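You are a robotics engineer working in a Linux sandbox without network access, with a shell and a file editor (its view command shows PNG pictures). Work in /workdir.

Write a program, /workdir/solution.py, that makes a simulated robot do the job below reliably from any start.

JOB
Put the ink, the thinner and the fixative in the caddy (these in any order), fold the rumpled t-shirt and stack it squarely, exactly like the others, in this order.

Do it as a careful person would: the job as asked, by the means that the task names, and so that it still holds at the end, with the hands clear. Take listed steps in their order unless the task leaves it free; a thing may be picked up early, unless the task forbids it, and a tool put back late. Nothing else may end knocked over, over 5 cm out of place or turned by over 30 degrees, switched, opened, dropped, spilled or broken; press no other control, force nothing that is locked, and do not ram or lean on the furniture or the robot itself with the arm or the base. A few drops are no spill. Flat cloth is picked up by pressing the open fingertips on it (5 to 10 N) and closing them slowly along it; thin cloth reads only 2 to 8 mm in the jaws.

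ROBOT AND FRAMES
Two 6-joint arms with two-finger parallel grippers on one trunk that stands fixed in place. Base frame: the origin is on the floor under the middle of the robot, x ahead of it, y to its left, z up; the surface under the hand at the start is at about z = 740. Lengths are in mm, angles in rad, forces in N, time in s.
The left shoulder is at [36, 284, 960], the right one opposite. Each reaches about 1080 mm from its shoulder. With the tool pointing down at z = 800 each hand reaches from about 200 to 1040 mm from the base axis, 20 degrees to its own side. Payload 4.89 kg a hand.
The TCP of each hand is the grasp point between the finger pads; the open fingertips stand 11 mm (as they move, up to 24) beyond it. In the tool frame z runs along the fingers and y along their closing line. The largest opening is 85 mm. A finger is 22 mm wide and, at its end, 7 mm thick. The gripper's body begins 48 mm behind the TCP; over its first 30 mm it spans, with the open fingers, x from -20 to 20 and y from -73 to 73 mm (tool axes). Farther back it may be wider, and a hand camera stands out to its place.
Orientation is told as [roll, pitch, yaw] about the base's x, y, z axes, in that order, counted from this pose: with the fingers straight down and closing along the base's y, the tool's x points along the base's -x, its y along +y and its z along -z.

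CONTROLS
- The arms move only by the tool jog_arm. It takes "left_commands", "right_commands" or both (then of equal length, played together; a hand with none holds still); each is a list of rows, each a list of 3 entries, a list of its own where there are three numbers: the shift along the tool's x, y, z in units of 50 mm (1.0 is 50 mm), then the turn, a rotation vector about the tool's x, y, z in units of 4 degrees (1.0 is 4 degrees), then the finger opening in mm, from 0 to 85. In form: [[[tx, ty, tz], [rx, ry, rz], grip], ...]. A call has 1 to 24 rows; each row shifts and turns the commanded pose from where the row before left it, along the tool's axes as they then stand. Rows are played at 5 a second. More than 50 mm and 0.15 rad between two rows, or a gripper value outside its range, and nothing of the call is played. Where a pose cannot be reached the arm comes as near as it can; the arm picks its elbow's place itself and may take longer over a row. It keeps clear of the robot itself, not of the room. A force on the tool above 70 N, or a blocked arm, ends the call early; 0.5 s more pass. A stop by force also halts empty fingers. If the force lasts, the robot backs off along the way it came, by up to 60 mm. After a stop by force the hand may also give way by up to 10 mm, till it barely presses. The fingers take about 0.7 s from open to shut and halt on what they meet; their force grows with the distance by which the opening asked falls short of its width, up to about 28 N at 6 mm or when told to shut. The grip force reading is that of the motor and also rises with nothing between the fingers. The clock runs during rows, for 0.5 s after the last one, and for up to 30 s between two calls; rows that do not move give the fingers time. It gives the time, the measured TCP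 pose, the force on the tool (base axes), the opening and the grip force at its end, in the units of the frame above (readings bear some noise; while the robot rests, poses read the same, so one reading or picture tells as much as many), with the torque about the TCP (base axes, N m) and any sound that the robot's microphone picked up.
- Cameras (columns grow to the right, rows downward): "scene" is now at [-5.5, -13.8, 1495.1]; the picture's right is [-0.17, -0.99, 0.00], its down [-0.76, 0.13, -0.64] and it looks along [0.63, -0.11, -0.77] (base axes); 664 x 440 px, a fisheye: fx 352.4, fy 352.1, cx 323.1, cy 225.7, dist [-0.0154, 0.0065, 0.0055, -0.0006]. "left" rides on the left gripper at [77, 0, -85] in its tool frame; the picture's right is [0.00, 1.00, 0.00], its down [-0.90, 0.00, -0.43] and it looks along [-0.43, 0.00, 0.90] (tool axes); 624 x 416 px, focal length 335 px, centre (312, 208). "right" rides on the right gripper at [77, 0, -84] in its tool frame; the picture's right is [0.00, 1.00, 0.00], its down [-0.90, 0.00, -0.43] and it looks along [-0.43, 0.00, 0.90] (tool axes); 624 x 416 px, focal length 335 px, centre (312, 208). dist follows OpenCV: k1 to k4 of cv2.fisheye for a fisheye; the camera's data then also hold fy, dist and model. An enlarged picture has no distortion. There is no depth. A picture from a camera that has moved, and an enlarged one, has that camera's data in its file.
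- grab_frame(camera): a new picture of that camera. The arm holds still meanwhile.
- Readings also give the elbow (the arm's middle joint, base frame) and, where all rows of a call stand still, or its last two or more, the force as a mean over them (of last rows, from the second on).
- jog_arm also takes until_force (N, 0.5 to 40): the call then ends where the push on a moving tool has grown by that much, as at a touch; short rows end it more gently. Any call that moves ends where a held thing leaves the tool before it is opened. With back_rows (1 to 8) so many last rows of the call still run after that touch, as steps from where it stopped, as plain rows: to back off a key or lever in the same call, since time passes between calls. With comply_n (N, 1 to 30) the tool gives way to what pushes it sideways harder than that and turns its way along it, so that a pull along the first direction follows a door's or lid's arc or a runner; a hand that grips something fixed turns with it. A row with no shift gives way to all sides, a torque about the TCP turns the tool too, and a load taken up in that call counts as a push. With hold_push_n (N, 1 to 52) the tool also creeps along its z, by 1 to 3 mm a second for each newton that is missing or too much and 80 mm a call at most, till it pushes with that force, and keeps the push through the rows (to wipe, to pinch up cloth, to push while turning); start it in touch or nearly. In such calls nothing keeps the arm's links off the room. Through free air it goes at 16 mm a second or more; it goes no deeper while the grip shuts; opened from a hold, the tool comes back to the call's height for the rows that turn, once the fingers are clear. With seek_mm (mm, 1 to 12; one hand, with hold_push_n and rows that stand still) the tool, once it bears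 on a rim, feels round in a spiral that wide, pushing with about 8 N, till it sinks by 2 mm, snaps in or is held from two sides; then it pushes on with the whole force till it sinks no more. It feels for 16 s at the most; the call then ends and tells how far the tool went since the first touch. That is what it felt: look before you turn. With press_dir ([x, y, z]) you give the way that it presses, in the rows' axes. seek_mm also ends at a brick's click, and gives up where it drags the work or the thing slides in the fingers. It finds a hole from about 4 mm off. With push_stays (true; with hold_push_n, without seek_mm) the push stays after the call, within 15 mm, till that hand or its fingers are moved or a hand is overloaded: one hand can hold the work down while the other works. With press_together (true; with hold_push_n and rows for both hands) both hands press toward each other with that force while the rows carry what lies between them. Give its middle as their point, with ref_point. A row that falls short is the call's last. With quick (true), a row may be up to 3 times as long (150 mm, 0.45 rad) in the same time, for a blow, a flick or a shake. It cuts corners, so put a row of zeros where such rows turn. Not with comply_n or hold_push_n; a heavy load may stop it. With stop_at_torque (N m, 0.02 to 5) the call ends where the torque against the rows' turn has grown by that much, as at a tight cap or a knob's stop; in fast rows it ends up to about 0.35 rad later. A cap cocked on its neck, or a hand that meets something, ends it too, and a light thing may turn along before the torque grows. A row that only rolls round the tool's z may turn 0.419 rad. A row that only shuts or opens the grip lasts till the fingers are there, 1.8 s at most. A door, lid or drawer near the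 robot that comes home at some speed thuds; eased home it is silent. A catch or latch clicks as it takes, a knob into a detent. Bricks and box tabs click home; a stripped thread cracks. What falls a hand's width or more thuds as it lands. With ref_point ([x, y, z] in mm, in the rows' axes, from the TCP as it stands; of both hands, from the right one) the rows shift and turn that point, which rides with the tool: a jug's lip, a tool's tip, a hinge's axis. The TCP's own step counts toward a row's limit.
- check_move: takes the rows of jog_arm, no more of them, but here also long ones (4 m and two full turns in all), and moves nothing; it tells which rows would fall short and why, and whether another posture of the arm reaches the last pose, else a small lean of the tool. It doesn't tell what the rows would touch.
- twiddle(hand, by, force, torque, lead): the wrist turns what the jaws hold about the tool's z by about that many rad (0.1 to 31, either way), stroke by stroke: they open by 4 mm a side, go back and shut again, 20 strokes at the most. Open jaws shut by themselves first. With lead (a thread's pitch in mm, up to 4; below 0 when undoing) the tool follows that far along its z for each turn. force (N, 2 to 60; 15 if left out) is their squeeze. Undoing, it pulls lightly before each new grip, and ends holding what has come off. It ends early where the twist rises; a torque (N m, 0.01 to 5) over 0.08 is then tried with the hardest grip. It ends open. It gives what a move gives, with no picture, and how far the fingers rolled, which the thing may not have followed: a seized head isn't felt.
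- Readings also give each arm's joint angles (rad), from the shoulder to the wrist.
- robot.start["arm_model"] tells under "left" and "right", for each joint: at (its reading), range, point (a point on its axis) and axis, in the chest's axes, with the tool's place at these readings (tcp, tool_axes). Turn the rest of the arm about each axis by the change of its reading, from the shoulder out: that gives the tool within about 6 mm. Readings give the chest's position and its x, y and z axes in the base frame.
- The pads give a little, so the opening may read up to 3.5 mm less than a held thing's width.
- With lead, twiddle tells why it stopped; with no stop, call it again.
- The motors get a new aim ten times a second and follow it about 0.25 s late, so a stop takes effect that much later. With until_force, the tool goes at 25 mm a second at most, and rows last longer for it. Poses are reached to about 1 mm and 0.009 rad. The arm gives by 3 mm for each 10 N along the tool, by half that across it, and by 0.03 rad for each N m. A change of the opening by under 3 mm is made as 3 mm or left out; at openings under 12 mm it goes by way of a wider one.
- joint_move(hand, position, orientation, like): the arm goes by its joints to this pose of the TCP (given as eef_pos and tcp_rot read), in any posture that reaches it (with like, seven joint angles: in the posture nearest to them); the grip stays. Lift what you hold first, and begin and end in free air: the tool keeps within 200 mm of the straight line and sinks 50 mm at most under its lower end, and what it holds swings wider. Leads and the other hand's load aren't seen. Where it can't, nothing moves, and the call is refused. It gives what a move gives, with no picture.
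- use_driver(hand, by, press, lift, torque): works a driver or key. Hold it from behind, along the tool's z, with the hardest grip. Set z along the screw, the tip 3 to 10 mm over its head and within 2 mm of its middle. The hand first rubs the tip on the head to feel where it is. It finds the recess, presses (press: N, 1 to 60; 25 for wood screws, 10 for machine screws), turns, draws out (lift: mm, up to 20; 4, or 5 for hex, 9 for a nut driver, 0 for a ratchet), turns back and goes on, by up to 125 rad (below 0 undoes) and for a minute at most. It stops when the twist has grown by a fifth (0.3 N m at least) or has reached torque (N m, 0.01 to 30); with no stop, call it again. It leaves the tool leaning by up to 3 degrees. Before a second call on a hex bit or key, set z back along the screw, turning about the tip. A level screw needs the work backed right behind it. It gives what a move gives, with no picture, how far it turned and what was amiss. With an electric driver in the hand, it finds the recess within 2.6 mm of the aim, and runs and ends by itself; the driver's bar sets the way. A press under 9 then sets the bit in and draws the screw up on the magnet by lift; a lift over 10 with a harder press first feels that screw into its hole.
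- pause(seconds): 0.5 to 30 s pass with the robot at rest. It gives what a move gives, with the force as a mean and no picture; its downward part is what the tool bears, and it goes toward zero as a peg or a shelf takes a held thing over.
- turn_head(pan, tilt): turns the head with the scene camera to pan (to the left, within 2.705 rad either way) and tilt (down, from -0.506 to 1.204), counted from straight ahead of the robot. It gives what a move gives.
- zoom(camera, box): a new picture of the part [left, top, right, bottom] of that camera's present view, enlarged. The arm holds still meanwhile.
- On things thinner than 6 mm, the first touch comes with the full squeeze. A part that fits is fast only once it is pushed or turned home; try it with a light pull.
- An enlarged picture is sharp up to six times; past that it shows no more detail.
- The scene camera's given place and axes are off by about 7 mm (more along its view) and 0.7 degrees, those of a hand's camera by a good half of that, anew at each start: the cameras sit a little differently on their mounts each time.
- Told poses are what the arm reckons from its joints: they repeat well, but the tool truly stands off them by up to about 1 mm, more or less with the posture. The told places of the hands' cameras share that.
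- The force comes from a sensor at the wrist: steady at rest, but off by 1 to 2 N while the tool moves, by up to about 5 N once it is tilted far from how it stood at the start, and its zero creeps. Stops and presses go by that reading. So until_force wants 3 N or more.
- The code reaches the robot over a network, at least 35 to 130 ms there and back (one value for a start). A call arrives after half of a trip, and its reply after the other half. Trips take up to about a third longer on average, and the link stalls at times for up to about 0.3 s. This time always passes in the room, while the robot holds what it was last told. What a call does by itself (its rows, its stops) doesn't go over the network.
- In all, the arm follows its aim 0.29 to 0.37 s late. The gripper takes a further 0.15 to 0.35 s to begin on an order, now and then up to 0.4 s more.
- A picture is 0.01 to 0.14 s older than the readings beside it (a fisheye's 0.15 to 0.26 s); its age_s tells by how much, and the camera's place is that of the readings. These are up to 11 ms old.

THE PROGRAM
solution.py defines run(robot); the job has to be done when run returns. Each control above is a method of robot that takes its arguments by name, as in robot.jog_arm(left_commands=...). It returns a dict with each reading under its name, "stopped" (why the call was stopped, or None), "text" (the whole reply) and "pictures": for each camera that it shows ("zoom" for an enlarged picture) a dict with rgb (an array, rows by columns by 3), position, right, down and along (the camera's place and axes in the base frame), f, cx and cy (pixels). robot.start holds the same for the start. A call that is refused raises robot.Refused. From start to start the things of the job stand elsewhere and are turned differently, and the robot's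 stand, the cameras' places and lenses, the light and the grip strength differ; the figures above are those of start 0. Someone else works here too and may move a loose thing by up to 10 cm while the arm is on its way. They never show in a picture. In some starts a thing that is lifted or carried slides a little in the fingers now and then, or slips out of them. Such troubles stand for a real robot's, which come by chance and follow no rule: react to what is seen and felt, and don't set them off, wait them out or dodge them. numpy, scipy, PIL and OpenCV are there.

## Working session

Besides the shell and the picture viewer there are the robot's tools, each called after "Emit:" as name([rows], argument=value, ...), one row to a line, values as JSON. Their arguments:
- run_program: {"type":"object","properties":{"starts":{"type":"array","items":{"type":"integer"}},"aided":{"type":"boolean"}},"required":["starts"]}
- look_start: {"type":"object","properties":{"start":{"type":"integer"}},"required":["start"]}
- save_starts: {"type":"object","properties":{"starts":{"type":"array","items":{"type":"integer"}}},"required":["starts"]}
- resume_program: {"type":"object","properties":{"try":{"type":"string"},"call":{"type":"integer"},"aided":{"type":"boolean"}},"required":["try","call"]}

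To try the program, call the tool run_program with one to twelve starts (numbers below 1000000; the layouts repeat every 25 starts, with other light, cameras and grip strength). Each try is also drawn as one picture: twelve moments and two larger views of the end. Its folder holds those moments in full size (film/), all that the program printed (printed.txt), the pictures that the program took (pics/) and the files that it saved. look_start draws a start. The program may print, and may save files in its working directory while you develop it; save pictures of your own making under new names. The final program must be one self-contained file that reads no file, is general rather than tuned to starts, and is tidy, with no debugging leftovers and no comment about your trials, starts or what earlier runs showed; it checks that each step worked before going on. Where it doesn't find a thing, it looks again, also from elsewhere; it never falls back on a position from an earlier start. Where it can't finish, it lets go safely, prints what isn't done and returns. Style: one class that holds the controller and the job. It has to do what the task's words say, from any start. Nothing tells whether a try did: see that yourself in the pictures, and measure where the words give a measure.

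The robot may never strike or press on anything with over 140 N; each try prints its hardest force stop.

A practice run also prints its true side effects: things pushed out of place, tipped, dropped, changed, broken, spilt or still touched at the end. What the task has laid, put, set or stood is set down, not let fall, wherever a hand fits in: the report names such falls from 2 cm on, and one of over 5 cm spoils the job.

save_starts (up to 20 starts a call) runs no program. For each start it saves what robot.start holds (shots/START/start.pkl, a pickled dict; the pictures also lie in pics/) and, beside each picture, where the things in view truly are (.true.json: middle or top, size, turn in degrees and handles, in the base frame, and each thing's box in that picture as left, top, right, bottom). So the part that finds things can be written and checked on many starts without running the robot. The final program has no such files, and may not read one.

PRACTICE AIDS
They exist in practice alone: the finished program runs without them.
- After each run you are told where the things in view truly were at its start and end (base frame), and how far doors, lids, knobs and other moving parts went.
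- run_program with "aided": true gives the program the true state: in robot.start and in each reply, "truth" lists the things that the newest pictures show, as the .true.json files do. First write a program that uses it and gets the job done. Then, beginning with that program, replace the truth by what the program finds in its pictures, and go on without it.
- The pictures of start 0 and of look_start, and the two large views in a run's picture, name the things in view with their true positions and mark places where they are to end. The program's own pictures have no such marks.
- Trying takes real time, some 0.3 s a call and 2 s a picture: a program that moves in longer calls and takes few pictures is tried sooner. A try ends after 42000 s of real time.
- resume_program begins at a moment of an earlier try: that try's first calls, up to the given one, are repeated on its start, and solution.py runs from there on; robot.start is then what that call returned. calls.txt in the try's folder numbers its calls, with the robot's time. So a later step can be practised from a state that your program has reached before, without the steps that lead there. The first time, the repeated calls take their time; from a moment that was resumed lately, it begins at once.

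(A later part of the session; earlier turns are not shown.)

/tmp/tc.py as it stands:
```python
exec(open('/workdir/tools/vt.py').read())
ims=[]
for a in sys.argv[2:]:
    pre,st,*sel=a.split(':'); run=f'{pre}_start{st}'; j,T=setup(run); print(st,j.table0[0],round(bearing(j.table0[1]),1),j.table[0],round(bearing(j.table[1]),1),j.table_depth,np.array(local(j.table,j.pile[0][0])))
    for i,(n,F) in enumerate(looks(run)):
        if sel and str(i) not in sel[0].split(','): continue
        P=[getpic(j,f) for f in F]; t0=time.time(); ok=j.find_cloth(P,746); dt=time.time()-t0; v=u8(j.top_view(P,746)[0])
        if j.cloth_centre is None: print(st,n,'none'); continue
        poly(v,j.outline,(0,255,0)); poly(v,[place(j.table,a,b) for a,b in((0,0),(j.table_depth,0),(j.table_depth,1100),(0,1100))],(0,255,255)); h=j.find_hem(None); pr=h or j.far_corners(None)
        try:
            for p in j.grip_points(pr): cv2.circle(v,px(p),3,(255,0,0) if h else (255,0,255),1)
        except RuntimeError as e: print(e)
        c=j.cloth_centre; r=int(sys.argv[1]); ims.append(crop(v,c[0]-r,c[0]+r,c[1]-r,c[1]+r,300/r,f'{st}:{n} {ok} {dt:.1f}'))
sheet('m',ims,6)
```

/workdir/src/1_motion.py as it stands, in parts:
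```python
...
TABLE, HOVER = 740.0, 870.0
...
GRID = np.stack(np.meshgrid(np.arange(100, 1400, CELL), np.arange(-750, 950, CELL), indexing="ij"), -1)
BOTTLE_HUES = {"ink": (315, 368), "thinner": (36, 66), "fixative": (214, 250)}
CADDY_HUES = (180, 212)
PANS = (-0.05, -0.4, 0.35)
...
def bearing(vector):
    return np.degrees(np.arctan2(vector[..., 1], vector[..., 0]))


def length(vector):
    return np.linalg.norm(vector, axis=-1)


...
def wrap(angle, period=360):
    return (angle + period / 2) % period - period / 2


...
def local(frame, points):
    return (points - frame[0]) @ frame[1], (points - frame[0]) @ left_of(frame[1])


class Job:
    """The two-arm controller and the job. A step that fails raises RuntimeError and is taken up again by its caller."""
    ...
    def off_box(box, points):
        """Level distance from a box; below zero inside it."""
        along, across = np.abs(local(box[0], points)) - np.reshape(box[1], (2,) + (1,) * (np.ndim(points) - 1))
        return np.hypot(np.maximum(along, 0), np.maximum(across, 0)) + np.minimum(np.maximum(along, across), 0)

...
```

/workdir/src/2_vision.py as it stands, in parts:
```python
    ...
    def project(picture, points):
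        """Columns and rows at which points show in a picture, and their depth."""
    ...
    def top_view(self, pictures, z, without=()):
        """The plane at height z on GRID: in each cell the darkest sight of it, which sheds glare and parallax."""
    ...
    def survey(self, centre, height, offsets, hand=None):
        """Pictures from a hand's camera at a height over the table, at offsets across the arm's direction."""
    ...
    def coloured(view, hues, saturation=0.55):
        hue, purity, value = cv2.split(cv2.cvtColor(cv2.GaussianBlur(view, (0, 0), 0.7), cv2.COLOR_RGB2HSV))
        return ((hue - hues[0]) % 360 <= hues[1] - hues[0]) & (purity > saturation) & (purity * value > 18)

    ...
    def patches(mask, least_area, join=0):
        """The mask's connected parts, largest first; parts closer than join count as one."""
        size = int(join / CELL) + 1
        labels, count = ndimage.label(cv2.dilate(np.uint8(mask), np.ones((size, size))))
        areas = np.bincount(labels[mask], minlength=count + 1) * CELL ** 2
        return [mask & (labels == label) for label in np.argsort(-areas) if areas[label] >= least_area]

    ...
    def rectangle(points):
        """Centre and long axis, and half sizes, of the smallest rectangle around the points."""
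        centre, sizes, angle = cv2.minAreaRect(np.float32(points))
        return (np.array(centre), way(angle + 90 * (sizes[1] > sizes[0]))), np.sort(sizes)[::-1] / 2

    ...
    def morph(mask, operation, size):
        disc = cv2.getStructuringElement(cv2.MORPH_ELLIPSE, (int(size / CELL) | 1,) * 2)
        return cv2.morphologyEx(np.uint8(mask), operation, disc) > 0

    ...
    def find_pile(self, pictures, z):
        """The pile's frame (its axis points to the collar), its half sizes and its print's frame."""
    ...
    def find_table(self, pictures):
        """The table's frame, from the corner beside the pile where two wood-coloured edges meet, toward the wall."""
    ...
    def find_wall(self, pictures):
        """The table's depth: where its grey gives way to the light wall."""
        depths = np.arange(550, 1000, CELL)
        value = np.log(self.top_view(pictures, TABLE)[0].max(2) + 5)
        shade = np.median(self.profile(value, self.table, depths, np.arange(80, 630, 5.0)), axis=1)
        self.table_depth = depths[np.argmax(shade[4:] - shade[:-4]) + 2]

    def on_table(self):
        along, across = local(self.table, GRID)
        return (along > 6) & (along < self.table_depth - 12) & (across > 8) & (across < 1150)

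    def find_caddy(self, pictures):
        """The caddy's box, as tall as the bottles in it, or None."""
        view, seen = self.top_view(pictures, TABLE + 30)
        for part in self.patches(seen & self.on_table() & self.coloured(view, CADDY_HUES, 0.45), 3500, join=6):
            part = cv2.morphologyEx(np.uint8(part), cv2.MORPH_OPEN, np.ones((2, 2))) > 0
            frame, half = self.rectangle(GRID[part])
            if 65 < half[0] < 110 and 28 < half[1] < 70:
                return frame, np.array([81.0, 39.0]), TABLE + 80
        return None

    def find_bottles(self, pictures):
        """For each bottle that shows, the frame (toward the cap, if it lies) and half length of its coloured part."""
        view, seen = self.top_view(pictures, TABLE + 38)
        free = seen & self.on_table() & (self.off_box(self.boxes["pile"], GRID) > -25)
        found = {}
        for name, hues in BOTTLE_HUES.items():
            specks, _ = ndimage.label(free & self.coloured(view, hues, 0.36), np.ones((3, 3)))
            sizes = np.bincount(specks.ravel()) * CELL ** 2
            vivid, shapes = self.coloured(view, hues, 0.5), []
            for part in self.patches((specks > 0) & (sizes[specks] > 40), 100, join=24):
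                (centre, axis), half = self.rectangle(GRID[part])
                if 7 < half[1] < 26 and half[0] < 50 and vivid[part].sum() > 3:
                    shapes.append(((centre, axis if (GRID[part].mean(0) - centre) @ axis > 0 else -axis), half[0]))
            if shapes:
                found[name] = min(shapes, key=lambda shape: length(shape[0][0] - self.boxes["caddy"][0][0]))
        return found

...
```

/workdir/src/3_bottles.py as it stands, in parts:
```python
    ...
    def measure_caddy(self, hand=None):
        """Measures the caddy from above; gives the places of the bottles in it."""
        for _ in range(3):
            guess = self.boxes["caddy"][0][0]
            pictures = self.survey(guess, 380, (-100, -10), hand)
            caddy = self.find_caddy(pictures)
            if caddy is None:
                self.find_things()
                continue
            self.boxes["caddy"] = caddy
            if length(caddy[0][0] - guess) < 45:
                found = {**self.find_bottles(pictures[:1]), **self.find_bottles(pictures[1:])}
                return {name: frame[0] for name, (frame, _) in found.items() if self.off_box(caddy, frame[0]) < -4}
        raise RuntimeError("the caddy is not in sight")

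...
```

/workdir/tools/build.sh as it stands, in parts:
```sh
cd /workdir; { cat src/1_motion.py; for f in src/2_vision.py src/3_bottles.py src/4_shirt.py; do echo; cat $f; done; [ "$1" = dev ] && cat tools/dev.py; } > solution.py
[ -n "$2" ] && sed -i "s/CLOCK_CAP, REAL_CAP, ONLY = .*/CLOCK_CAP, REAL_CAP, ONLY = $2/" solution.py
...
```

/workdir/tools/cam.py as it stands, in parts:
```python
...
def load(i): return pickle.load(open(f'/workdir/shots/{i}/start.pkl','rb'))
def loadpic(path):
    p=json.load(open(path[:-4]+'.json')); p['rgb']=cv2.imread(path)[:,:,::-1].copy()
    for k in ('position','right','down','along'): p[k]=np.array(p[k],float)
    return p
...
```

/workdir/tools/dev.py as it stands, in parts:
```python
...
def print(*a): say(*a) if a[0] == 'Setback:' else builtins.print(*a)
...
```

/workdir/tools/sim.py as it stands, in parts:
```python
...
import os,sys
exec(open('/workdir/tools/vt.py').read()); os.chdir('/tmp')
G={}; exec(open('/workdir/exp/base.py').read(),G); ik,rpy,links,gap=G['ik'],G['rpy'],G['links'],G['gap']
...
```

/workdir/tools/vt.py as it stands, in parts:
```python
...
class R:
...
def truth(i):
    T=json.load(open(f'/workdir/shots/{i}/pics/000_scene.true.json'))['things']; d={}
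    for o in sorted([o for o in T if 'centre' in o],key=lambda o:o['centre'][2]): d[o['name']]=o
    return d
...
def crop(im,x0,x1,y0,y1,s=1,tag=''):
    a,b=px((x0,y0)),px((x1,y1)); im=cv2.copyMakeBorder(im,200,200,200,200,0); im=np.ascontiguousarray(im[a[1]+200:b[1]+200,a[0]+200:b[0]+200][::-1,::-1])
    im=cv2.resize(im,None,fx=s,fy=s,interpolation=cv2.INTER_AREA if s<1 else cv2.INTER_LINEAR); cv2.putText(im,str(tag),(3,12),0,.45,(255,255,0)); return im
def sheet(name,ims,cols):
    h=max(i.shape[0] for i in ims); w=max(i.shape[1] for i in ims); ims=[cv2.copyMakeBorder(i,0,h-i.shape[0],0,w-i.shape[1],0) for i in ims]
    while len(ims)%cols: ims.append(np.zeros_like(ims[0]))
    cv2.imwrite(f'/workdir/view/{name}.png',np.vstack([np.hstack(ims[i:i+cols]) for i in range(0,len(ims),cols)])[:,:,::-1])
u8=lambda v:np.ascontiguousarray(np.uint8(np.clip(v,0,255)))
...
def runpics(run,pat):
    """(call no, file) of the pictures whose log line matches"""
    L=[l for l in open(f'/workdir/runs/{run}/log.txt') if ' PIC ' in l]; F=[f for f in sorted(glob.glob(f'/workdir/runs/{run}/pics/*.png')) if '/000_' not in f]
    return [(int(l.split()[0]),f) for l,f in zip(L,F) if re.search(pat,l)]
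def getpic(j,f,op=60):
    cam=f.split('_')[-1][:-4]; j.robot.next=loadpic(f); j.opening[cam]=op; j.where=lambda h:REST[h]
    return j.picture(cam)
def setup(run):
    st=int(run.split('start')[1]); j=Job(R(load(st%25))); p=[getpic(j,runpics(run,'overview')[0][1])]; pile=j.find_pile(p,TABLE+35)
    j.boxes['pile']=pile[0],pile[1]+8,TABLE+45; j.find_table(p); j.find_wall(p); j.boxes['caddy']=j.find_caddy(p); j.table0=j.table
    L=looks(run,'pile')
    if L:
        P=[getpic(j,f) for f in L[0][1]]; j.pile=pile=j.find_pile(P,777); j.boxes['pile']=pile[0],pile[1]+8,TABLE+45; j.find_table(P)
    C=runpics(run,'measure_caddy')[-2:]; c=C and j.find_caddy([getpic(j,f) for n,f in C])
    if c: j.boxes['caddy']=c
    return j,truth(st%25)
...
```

```bash
cd /workdir; grep -E "measure_caddy|find_bottles|SETBACK|STOP" runs/010_start55/log.txt | grep -v "^[0-9]* t=.*n[0-9]" | cut -c1-260 | head -40; cat > /tmp/t1.py <<'E'
exec(open('/workdir/tools/vt.py').read())
ims=[]
for st in (50,52,55,56,59,66,68,70,73):
    run=f'010_start{st}'; P=runpics(run,'measure_caddy')[-2:]
    j=Job(R(load(st%25))); T=truth(st%25)
    for n,f in P:
        p=loadpic(f); c=np.array(T['caddy']['centre']); u,v,_=j.project(p,[c+[0,0,20]]); u,v=int(u[0]),int(v[0])
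        im=cv2.copyMakeBorder(np.uint8(p['rgb']),100,100,100,100,0)[v:v+200,u:u+200]; im=cv2.resize(im,None,fx=1.5,fy=1.5); cv2.putText(im,str(st),(3,12),0,.5,(255,255,0)); ims.append(im)
sheet('m',ims,6)
E
python3 /tmp/t1.py
```

```text
   find_bottles {'ink': ((([708.2, 169.4]), ([1. , 0.1])), (35.34989929199219)), 'thinner': ((([653., 116.]), ([ 1., -0.])), (33.0)), 'fixative': ((([617., -92.]), ([ 1., -0.])), (31.0))}
5 t=8.2 measure_caddy/survey/picture PIC 2 left 
7 t=9.3 measure_caddy/survey/picture PIC 3 left 
   find_bottles {'ink': ((([702.6, 176.8]), ([ 0.9, -0.3])), (18.65743637084961)), 'thinner': ((([651.5, 125.5]), ([ 0.7, -0.7])), (18.384775161743164))}
   find_bottles {'thinner': ((([647.7, 115.7]), ([-0.9,  0.5])), (19.911357879638672)), 'fixative': ((([619.2, -75.4]), ([ 0.4, -0.9])), (25.93838882446289))}
   measure_caddy {}
   find_bottles {'thinner': ((([660.4, 121.1]), ([-1. ,  0.2])), (14.631509780883789))}
   find_bottles {'ink': ((([710., 169.]), ([1. , 0.2])), (35.16766357421875)), 'thinner': ((([477., 131.]), ([-1., -0.])), (17.0)), 'fixative': ((([617., -92.]), ([ 1., -0.])), (31.0))}
23 t=38.4 measure_caddy/survey/picture PIC 6 left 
25 t=39.7 measure_caddy/survey/picture PIC 7 left 
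   find_bottles {'ink': ((([703.1, 175.5]), ([ 1. , -0.2])), (18.675243377685547)), 'thinner': ((([472.5, 130.5]), ([-0.7,  0.7])), (15.55634880065918))}
   find_bottles {'thinner': ((([473.4, 129.2]), ([-0.4,  0.9])), (15.652474403381348)), 'fixative': ((([619.4, -75.8]), ([ 0.4, -0.9])), (25.491174697875977))}
   measure_caddy {'thinner': ([473.4, 129.2])}
   find_bottles {'ink': ((([714., 178.]), ([-1.,  0.])), (14.0)), 'thinner': ((([487., 137.]), ([ 1., -0.])), (29.0))}
   find_bottles {'ink': ((([525.1, 151.7]), ([0.9, 0.3])), (16.76007080078125)), 'thinner': ((([475.8, 131. ]), ([1. , 0.2])), (16.86598777770996)), 'fixative': ((([617., -92.]), ([ 1., -0.])), (31.0))}
41 t=68.2 measure_caddy/survey/picture PIC 10 left 
43 t=69.4 measure_caddy/survey/picture PIC 11 left 
   find_bottles {'ink': ((([518. , 153.2]), ([-0.8,  0.5])), (14.955817222595215)), 'thinner': ((([473., 131.]), ([-0.7,  0.7])), (15.55634880065918))}
   find_bottles {'ink': ((([515., 149.]), ([-0., -1.])), (15.0)), 'thinner': ((([473.8, 129.4]), ([-0.4,  0.9])), (15.652474403381348)), 'fixative': ((([619.4, -75.8]), ([ 0.4, -0.9])), (25.491174697875977))}
   measure_caddy {'ink': ([515., 149.]), 'thinner': ([473.8, 129.4])}
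   find_bottles {'fixative': ((([629.3, -87.3]), ([-0.8,  0.6])), (14.99769115447998))}
!!! SETBACK the pile or the caddy is not in sight ['stow_bottles', 'find_things']
!!! SETBACK the pile or the caddy is not in sight ['stow_bottles', 'find_things']
!!! SETBACK the pile or the caddy is not in sight ['stow_bottles', 'find_things']
!!! SETBACK the pile or the caddy is not in sight ['stow_bottles', 'find_things']
!!! SETBACK the pile or the caddy is not in sight ['stow_bottles', 'find_things']
!!! SETBACK the pile or the caddy is not in sight ['stow_bottles', 'find_things']
!!! SETBACK the pile or the caddy is not in sight ['stow_bottles', 'find_things']
!!! SETBACK the pile or the caddy is not in sight ['stow_bottles', 'find_things']
!!! SETBACK the pile or the caddy is not in sight ['stow_bottles', 'find_things']
```

View /workdir/view/m.png

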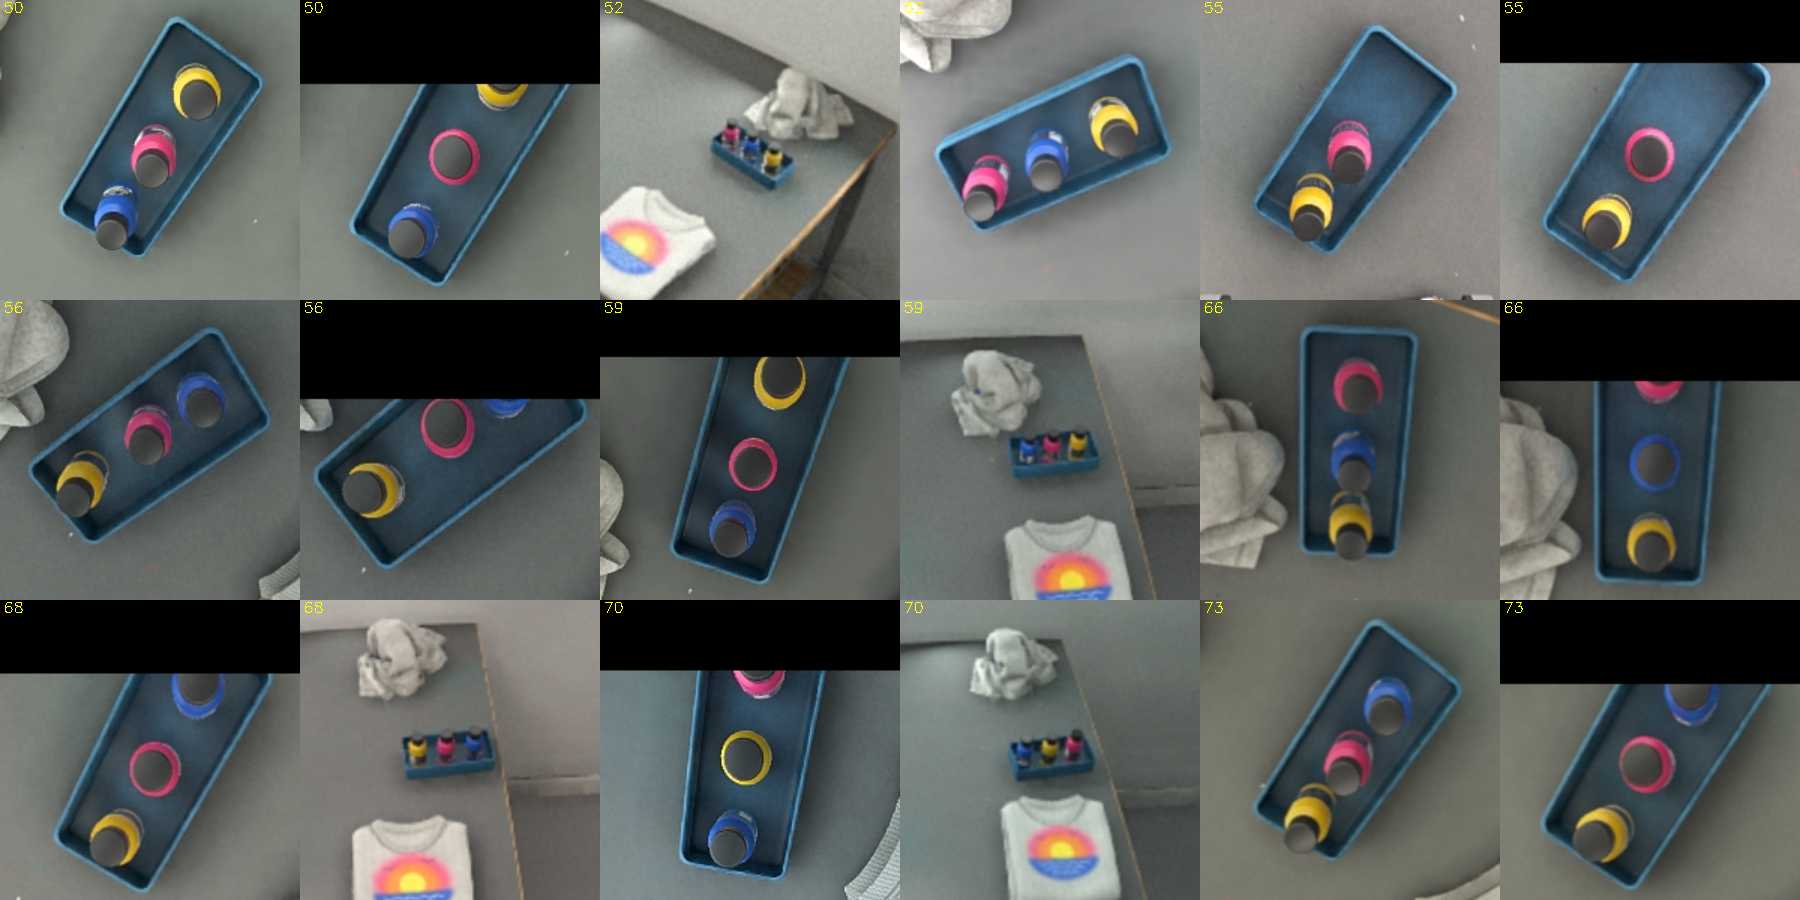

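```bash
cd /workdir && for s in 50 52 55 56 57 59 61 63 66 68 70 73; do echo "== $s"; grep -E "   measure_caddy|SETBACK|STOP" runs/010_start$s/log.txt | sed -E 's/^[0-9]+ t=([0-9.]+).*(STOP.*)/\1 \2/; s/\(\[[^]]*\]\)//g' | cut -c1-120 | uniq -c | head -12; done; cat > /tmp/t1.py <<'E'
exec(open('/workdir/tools/vt.py').read())
ims=[]
for st in (50,55,56,59,66,70):
    run=f'010_start{st}'; j=Job(R(load(st%25))); T=truth(st%25)
    P=[x for x in runpics(run,'measure_caddy/survey')][-2:-1]+runpics(run,'overview')[-1:]
    for n,f in P:
        p=getpic(j,f); v,seen=j.top_view([p],770); c=T['caddy']['centre']
        h=cv2.cvtColor(cv2.GaussianBlur(v,(0,0),.7),cv2.COLOR_RGB2HSV)
        a=crop(u8(v),c[0]-100,c[0]+120,c[1]-110,c[1]+110,2,st)
        H=cv2.applyColorMap(u8((h[...,0]-180)*255/60),cv2.COLORMAP_JET)[:,:,::-1]*(h[...,1:2]>.36)
        ims+= [a,crop(u8(H),c[0]-100,c[0]+120,c[1]-110,c[1]+110,2),crop(u8(np.dstack([h[...,1]*255]*3)),c[0]-100,c[0]+120,c[1]-110,c[1]+110,2)]
sheet('m',ims,6)
E
python3 /tmp/t1.py
```

```text
== 50
      1    measure_caddy {}
      1 25.4 STOP stopped in row 2 (right hand): the force on the tool changed by as much as was asked; the commanded pose now l
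      1    measure_caddy {'thinner': }
      1 55.1 STOP stopped in row 2 (right hand): the force on the tool changed by as much as was asked; the commanded pose now l
      1    measure_caddy {'ink': , 'thinner': }
      1 82.3 STOP stopped in row 2 (right hand): the force on the tool changed by as much as was asked; the commanded pose now l
      5 !!! SETBACK the caddy is not in sight ['stow_bottles', 'wrapped', 'measure_caddy']
== 52
      1    measure_caddy {}
      1 28.1 STOP stopped in row 2 (right hand): the force on the tool changed by as much as was asked; the commanded pose now l
      1    measure_caddy {'thinner': }
      1 56.9 STOP stopped in row 2 (right hand): the force on the tool changed by as much as was asked; the commanded pose now l
      1    measure_caddy {'thinner': , 'fixative': }
      1 85.0 STOP stopped in row 2 (right hand): the force on the tool changed by as much as was asked; the commanded pose now l
      6 !!! SETBACK the caddy is not in sight ['stow_bottles', 'wrapped', 'measure_caddy']
== 55
      1    measure_caddy {}
      1 28.9 STOP stopped in row 2 (left hand): the force on the tool changed by as much as was asked; the commanded pose now li
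      1    measure_caddy {'thinner': }
      1 58.8 STOP stopped in row 2 (left hand): the force on the tool changed by as much as was asked; the commanded pose now li
      1    measure_caddy {'ink': , 'thinner': }
      1 90.7 STOP stopped in row 2 (left hand): the force on the tool changed by as much as was asked; the commanded pose now li
      9 !!! SETBACK the pile or the caddy is not in sight ['stow_bottles', 'find_things']
== 56
      1    measure_caddy {}
      1 28.9 STOP stopped in row 2 (right hand): the force on the tool changed by as much as was asked; the commanded pose now l
      1    measure_caddy {'fixative': }
      1    measure_caddy {'ink': , 'fixative': }
      1 91.5 STOP stopped in row 2 (right hand): the force on the tool changed by as much as was asked; the commanded pose now l
      2 !!! SETBACK the caddy is not in sight ['stow_bottles', 'wrapped', 'measure_caddy']
      1    measure_caddy {'ink': , 'thinner': , 'fixative': }
== 57
      1    measure_caddy {}
      1 28.3 STOP stopped in row 2 (right hand): the force on the tool changed by as much as was asked; the commanded pose now l
      1    measure_caddy {'thinner': }
      1    measure_caddy {'ink': , 'thinner': }
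      1 85.5 STOP stopped in row 2 (right hand): the force on the tool changed by as much as was asked; the commanded pose now l
      1    measure_caddy {'ink': , 'thinner': , 'fixative': }
== 59
      1    measure_caddy {}
      1    measure_caddy {'thinner': }
      1 56.5 STOP stopped in row 2 (right hand): the force on the tool changed by as much as was asked; the commanded pose now l
      1    measure_caddy {'ink': , 'thinner': }
      1 86.5 STOP stopped in row 2 (left hand): the force on the tool changed by as much as was asked; the commanded pose now li
      6 !!! SETBACK the caddy is not in sight ['stow_bottles', 'wrapped', 'measure_caddy']
== 61
      1    measure_caddy {}
      1 25.6 STOP stopped in row 2 (left hand): the force on the tool changed by as much as was asked; the commanded pose now li
      1    measure_caddy {'thinner': }
      1 58.1 STOP stopped in row 2 (left hand): the force on the tool changed by as much as was asked; the commanded pose now li
      1    measure_caddy {'thinner': , 'fixative': }
      1 89.5 STOP stopped in row 2 (left hand): the force on the tool changed by as much as was asked; the commanded pose now li
      1    measure_caddy {'ink': , 'thinner': , 'fixative': }
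== 63
      1    measure_caddy {}
      1 27.8 STOP stopped in row 2 (left hand): the force on the tool changed by as much as was asked; the commanded pose now li
      1    measure_caddy {'thinner': }
      1 58.2 STOP stopped in row 2 (left hand): the force on the tool changed by as much as was asked; the commanded pose now li
      1    measure_caddy {'ink': , 'thinner': }
      1 88.8 STOP stopped in row 2 (left hand): the force on the tool changed by as much as was asked; the commanded pose now li
      1    measure_caddy {'ink': , 'thinner': , 'fixative': }
== 66
      1    measure_caddy {}
      1 27.6 STOP stopped in row 2 (right hand): the force on the tool changed by as much as was asked; the commanded pose now l
      1    measure_caddy {'ink': }
      1 55.6 STOP stopped in row 2 (right hand): the force on the tool changed by as much as was asked; the commanded pose now l
      1    measure_caddy {'ink': , 'fixative': }
      1 85.3 STOP stopped in row 2 (right hand): the force on the tool changed by as much as was asked; the commanded pose now l
      2 !!! SETBACK the caddy is not in sight ['stow_bottles', 'wrapped', 'measure_caddy']
      1    measure_caddy {'ink': , 'thinner': , 'fixative': }
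== 68
      1    measure_caddy {}
      1 28.9 STOP stopped in row 2 (left hand): the force on the tool changed by as much as was asked; the commanded pose now li
      1    measure_caddy {'fixative': }
      1 61.1 STOP stopped in row 2 (left hand): the force on the tool changed by as much as was asked; the commanded pose now li
      1    measure_caddy {'ink': , 'fixative': }
      1 94.5 STOP stopped in row 2 (left hand): the force on the tool changed by as much as was asked; the commanded pose now li
      5 !!! SETBACK the caddy is not in sight ['stow_bottles', 'wrapped', 'measure_caddy']
== 70
      1    measure_caddy {}
      1 24.8 STOP stopped in row 2 (right hand): the force on the tool changed by as much as was asked; the commanded pose now l
      1    measure_caddy {'ink': }
      1 52.4 STOP stopped in row 2 (right hand): the force on the tool changed by as much as was asked; the commanded pose now l
      1    measure_caddy {'ink': , 'thinner': }
      1 81.2 STOP stopped in row 2 (right hand): the force on the tool changed by as much as was asked; the commanded pose now l
      6 !!! SETBACK the caddy is not in sight ['stow_bottles', 'wrapped', 'measure_caddy']
== 73
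      1    measure_caddy {}
      1 20.6 STOP stopped in row 5 (right hand): the held thing left the tool; the commanded pose is now the measured one 
      1 !!! SETBACK the bottle slipped out ['stow_bottles', 'stow', 'set_down']
      1    measure_caddy {}
      1 47.3 STOP stopped in row 2 (right hand): the force on the tool changed by as much as was asked; the commanded pose now l
      1    measure_caddy {'fixative': }
      1 73.9 STOP stopped in row 2 (right hand): the force on the tool changed by as much as was asked; the commanded pose now l
      1    measure_caddy {'ink': , 'fixative': }
      1 99.4 STOP stopped in row 2 (right hand): the force on the tool changed by as much as was asked; the commanded pose now l
      6 !!! SETBACK the caddy is not in sight ['stow_bottles', 'wrapped', 'measure_caddy']
```

View /workdir/view/m.png

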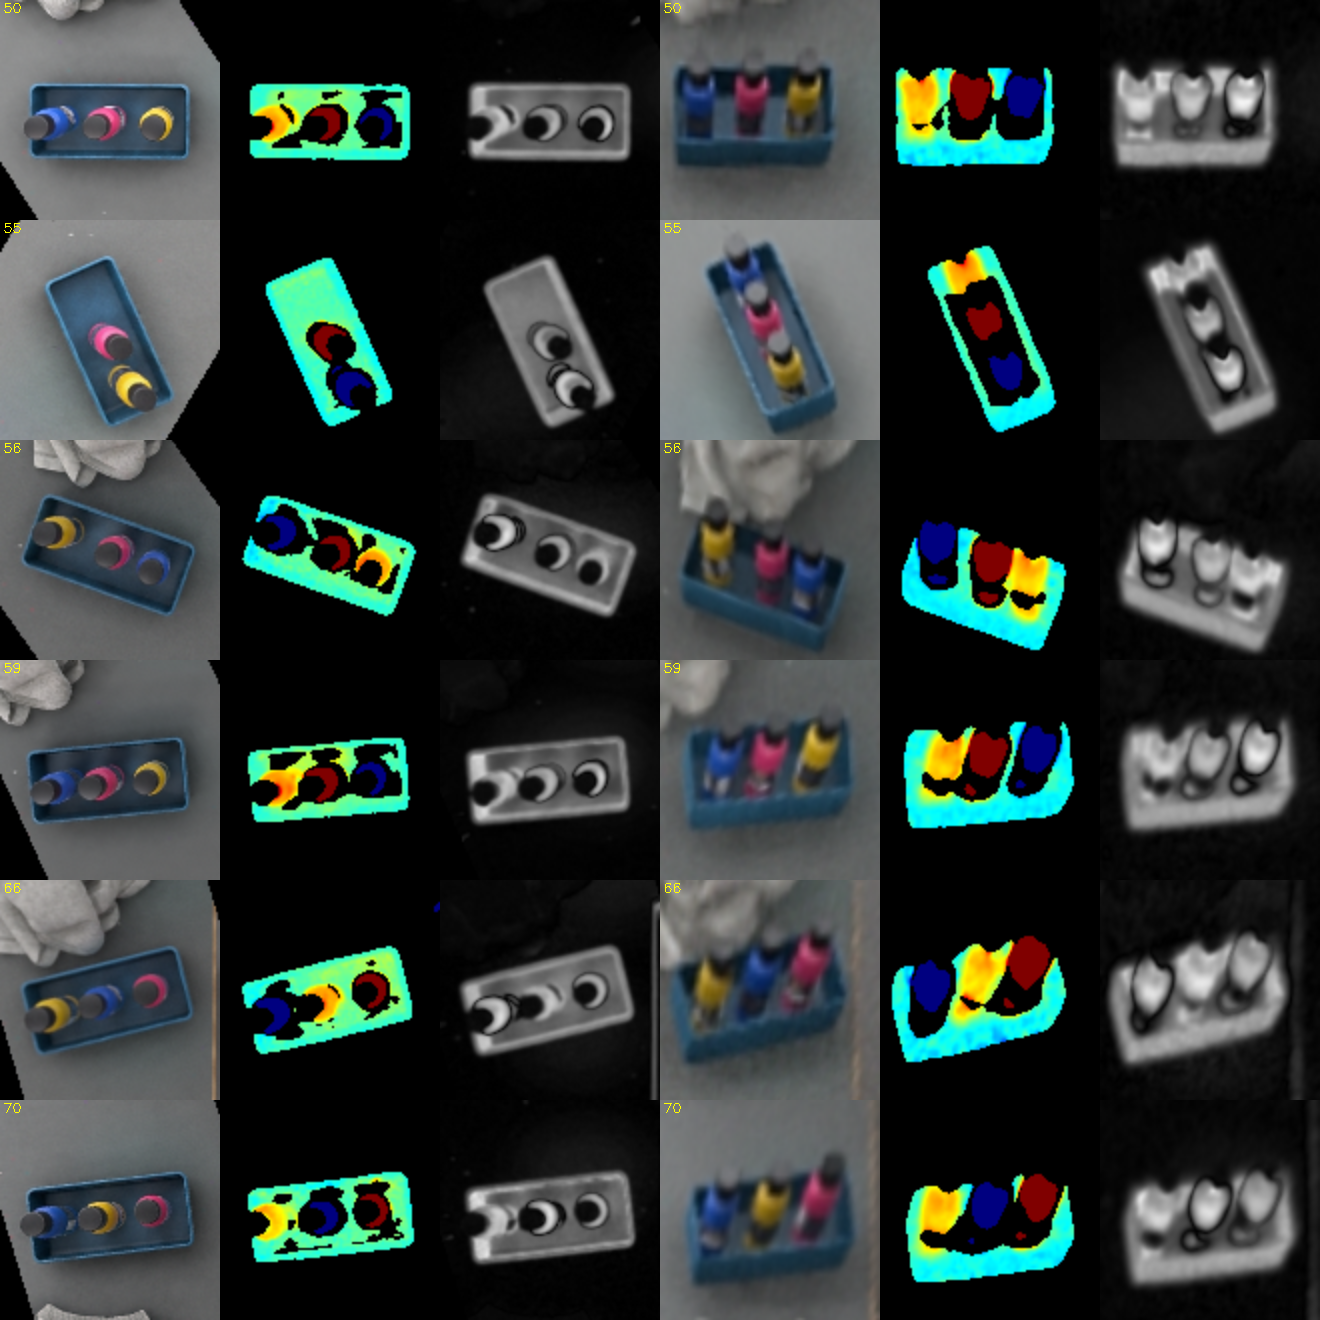

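```bash
cd /workdir && python3 - <<'E'
s=open('src/2_vision.py').read()
old=s[s.index("    def find_caddy"):s.index("    def find_bottles")]
new='''    def find_caddy(self, pictures):
        """The caddy's box, as tall as the bottles in it, or None."""
        view, seen = self.top_view(pictures, TABLE + 30)
        blue = self.morph(seen & self.on_table() & self.coloured(view, CADDY_HUES, 0.38), cv2.MORPH_OPEN, 4)
        for part in self.patches(blue, 1200, join=40):
            frame, half = self.rectangle(GRID[part])
            if 62 < half[0] < 110 and 25 < half[1] < 70:
                return frame, np.array([81.0, 39.0]), TABLE + 80
        return None

'''
s=s.replace(old,new); open('src/2_vision.py','w').write(s)
s=open('src/1_motion.py').read(); s=s.replace('"fixative": (214, 250)','"fixative": (216, 250)').replace("CADDY_HUES = (180, 212)","CADDY_HUES = (180, 213)"); open('src/1_motion.py','w').write(s)
E
cat > /tmp/t1.py <<'E'
exec(open('/workdir/tools/vt.py').read())
for st in (50,52,55,56,57,59,61,63,66,68,70,73):
    run=f'010_start{st}'; j=Job(R(load(st%25))); T=truth(st%25)
    O=runpics(run,'overview'); p=[getpic(j,O[0][1])]; pile=j.find_pile(p,TABLE+35); j.boxes['pile']=pile[0],pile[1]+8,TABLE+45; j.find_table(p); j.find_wall(p)
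    c=np.array(T['caddy']['centre'][:2]); out=[]
    H=[x for x in runpics(run,'measure_caddy/survey')][::2]
    for n,f in sorted(O[:5]+H[:5]):
        p=[getpic(j,f)]; r=j.find_caddy(p); t='S' if 'scene' in f else 'H'
        if r is None: out.append(t+'NONE'); continue
        j.boxes['caddy']=r; t+='%d/%d'%(length(r[0][0]-c),abs(wrap(bearing(r[0][1])-T['caddy']['yaw'],180)))
        if t[0]=='H': t+=' '+''.join('%s%d,%d '%(k[0],*local(r[0],v[0][0])) for k,v in j.find_bottles(p).items() if j.off_box(r,v[0][0])<-4)
        out.append(t)
    print(st,'|'.join(out))
E
python3 /tmp/t1.py
```

```text
50 S14/1|H2/0 |S15/1|H2/0 t-48,-1 |S15/0|H3/0 i-1,0 t-49,-1 |S14/1|H3/0 i0,0 t-49,-1 f48,-1 |S14/0|H3/0 i0,-1 t-49,-1 f47,0 
52 S3/0|H0/0 |S3/1|H0/0 t-46,-2 |S3/1|H0/0 t-45,-1 f2,-1 |S4/1|H0/0 i51,0 t-45,-2 f4,-1 |S4/1|H1/0 i50,3 t-45,-2 f2,0 
55 S4/0|H3/0 |S3/0|H2/0 t-47,0 |S4/1|H2/0 i3,1 t-46,0 |S3/0|S3/0
56 S26/0|H4/0 |S26/0|H4/0 f-47,-4 |S26/0|H4/0 i-8,-7 f-46,-7 |S27/0|H4/0 i-7,-7 t50,-5 f-45,-7 |S27/0|H4/0 i-7,-7 t51,-5 f-45,-6 
57 S17/0|H1/0 |S16/0|H2/0 t-49,-2 |S16/0|H2/0 i1,-4 t-49,-2 |S16/0|H2/0 i3,-3 t-48,-1 f50,-4 |S16/0|H2/0 i2,-4 t-49,-1 f50,-4 
59 S3/0|H2/0 |S4/0|H2/0 t-46,0 |S4/0|H2/0 i1,0 t-46,-1 |S4/0|H2/0 i1,0 t-46,0 f42,1 |S4/0|H3/0 i2,0 t-45,0 f42,1 
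61 S31/0|H4/0 |S31/1|H4/0 t-49,-5 |S31/1|H4/0 t-48,-5 f0,-7 |S31/1|H4/0 i50,-7 t-49,-5 f1,-6 
63 S6/1|H4/0 |S6/0|H4/0 t-46,-6 |S7/0|H4/0 i1,-4 t-46,-5 |S7/1|H4/0 i2,-4 t-46,-5 f49,-6 
66 S10/0|H3/0 |S10/0|H3/0 i-48,-1 |S11/0|H3/0 i-47,-1 f-1,0 |S10/0|H3/0 i-48,0 t51,0 f0,0 |S10/0|H2/0 i-47,0 t51,0 f0,0 
68 S4/0|H4/0 |S4/0|H4/0 f-49,0 |S4/0|H4/0 i0,2 f-49,-1 |S4/0|H4/0 i1,1 t52,0 f-47,0 |S4/0|H5/0 i1,1 t53,0 f-48,0 
70 S7/1|H2/0 |S8/0|H2/0 i-46,-3 |S9/0|H2/0 i-46,-3 t5,-1 |S10/1|H2/0 i-46,-3 t7,0 f54,-3 |S10/1|H2/0 i-46,-3 t7,-1 f54,-3 
73 S14/0|H2/0 |S13/0|H3/0 |S13/0|H2/0 f-43,0 |S14/0|H1/0 i4,0 f-42,0 |S15/0|H2/0 i4,0 t50,0 f-42,0 
```

```bash
cd /workdir && python3 - <<'E'
s=open('src/3_bottles.py').read()
s=s.replace("pictures = self.survey(guess, 380, (-100, -10), hand)","pictures = self.survey(guess, 420, (-90,), hand)")
s=s.replace("""                found = {**self.find_bottles(pictures[:1]), **self.find_bottles(pictures[1:])}
                return {name: frame[0] for name, (frame, _) in found.items() if self.off_box(caddy, frame[0]) < -4}""","""                return {name: frame[0] for name, (frame, _) in self.find_bottles(pictures).items()
                        if self.off_box(caddy, frame[0]) < -4}""")
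open('src/3_bottles.py','w').write(s)
E
python3 /tmp/tc.py 300 009:34 009:38 009:44 009:32 009:26 2>&1 | tail -20
```

```text
34 [ 205.6 -296.5] 0.3 [ 201.5 -300. ] -0.0 818.0 [147.2 137. ]
38 [ 245.1 -129.6] 0.3 [ 246.3 -149.1] -0.7 800.0 [158.7 155.7]
44 [ 244. -350.] -0.0 [ 248. -356.] -0.0 816.0 [142. 139.]
32 [ 349.4 -555.5] 0.6 [ 348.1 -545.7] -0.2 792.0 [139.1 162.4]
26 [ 202.1 -252.3] 0.8 [ 193.6 -243.7] -0.8 808.0 [149.6 128.2]
```

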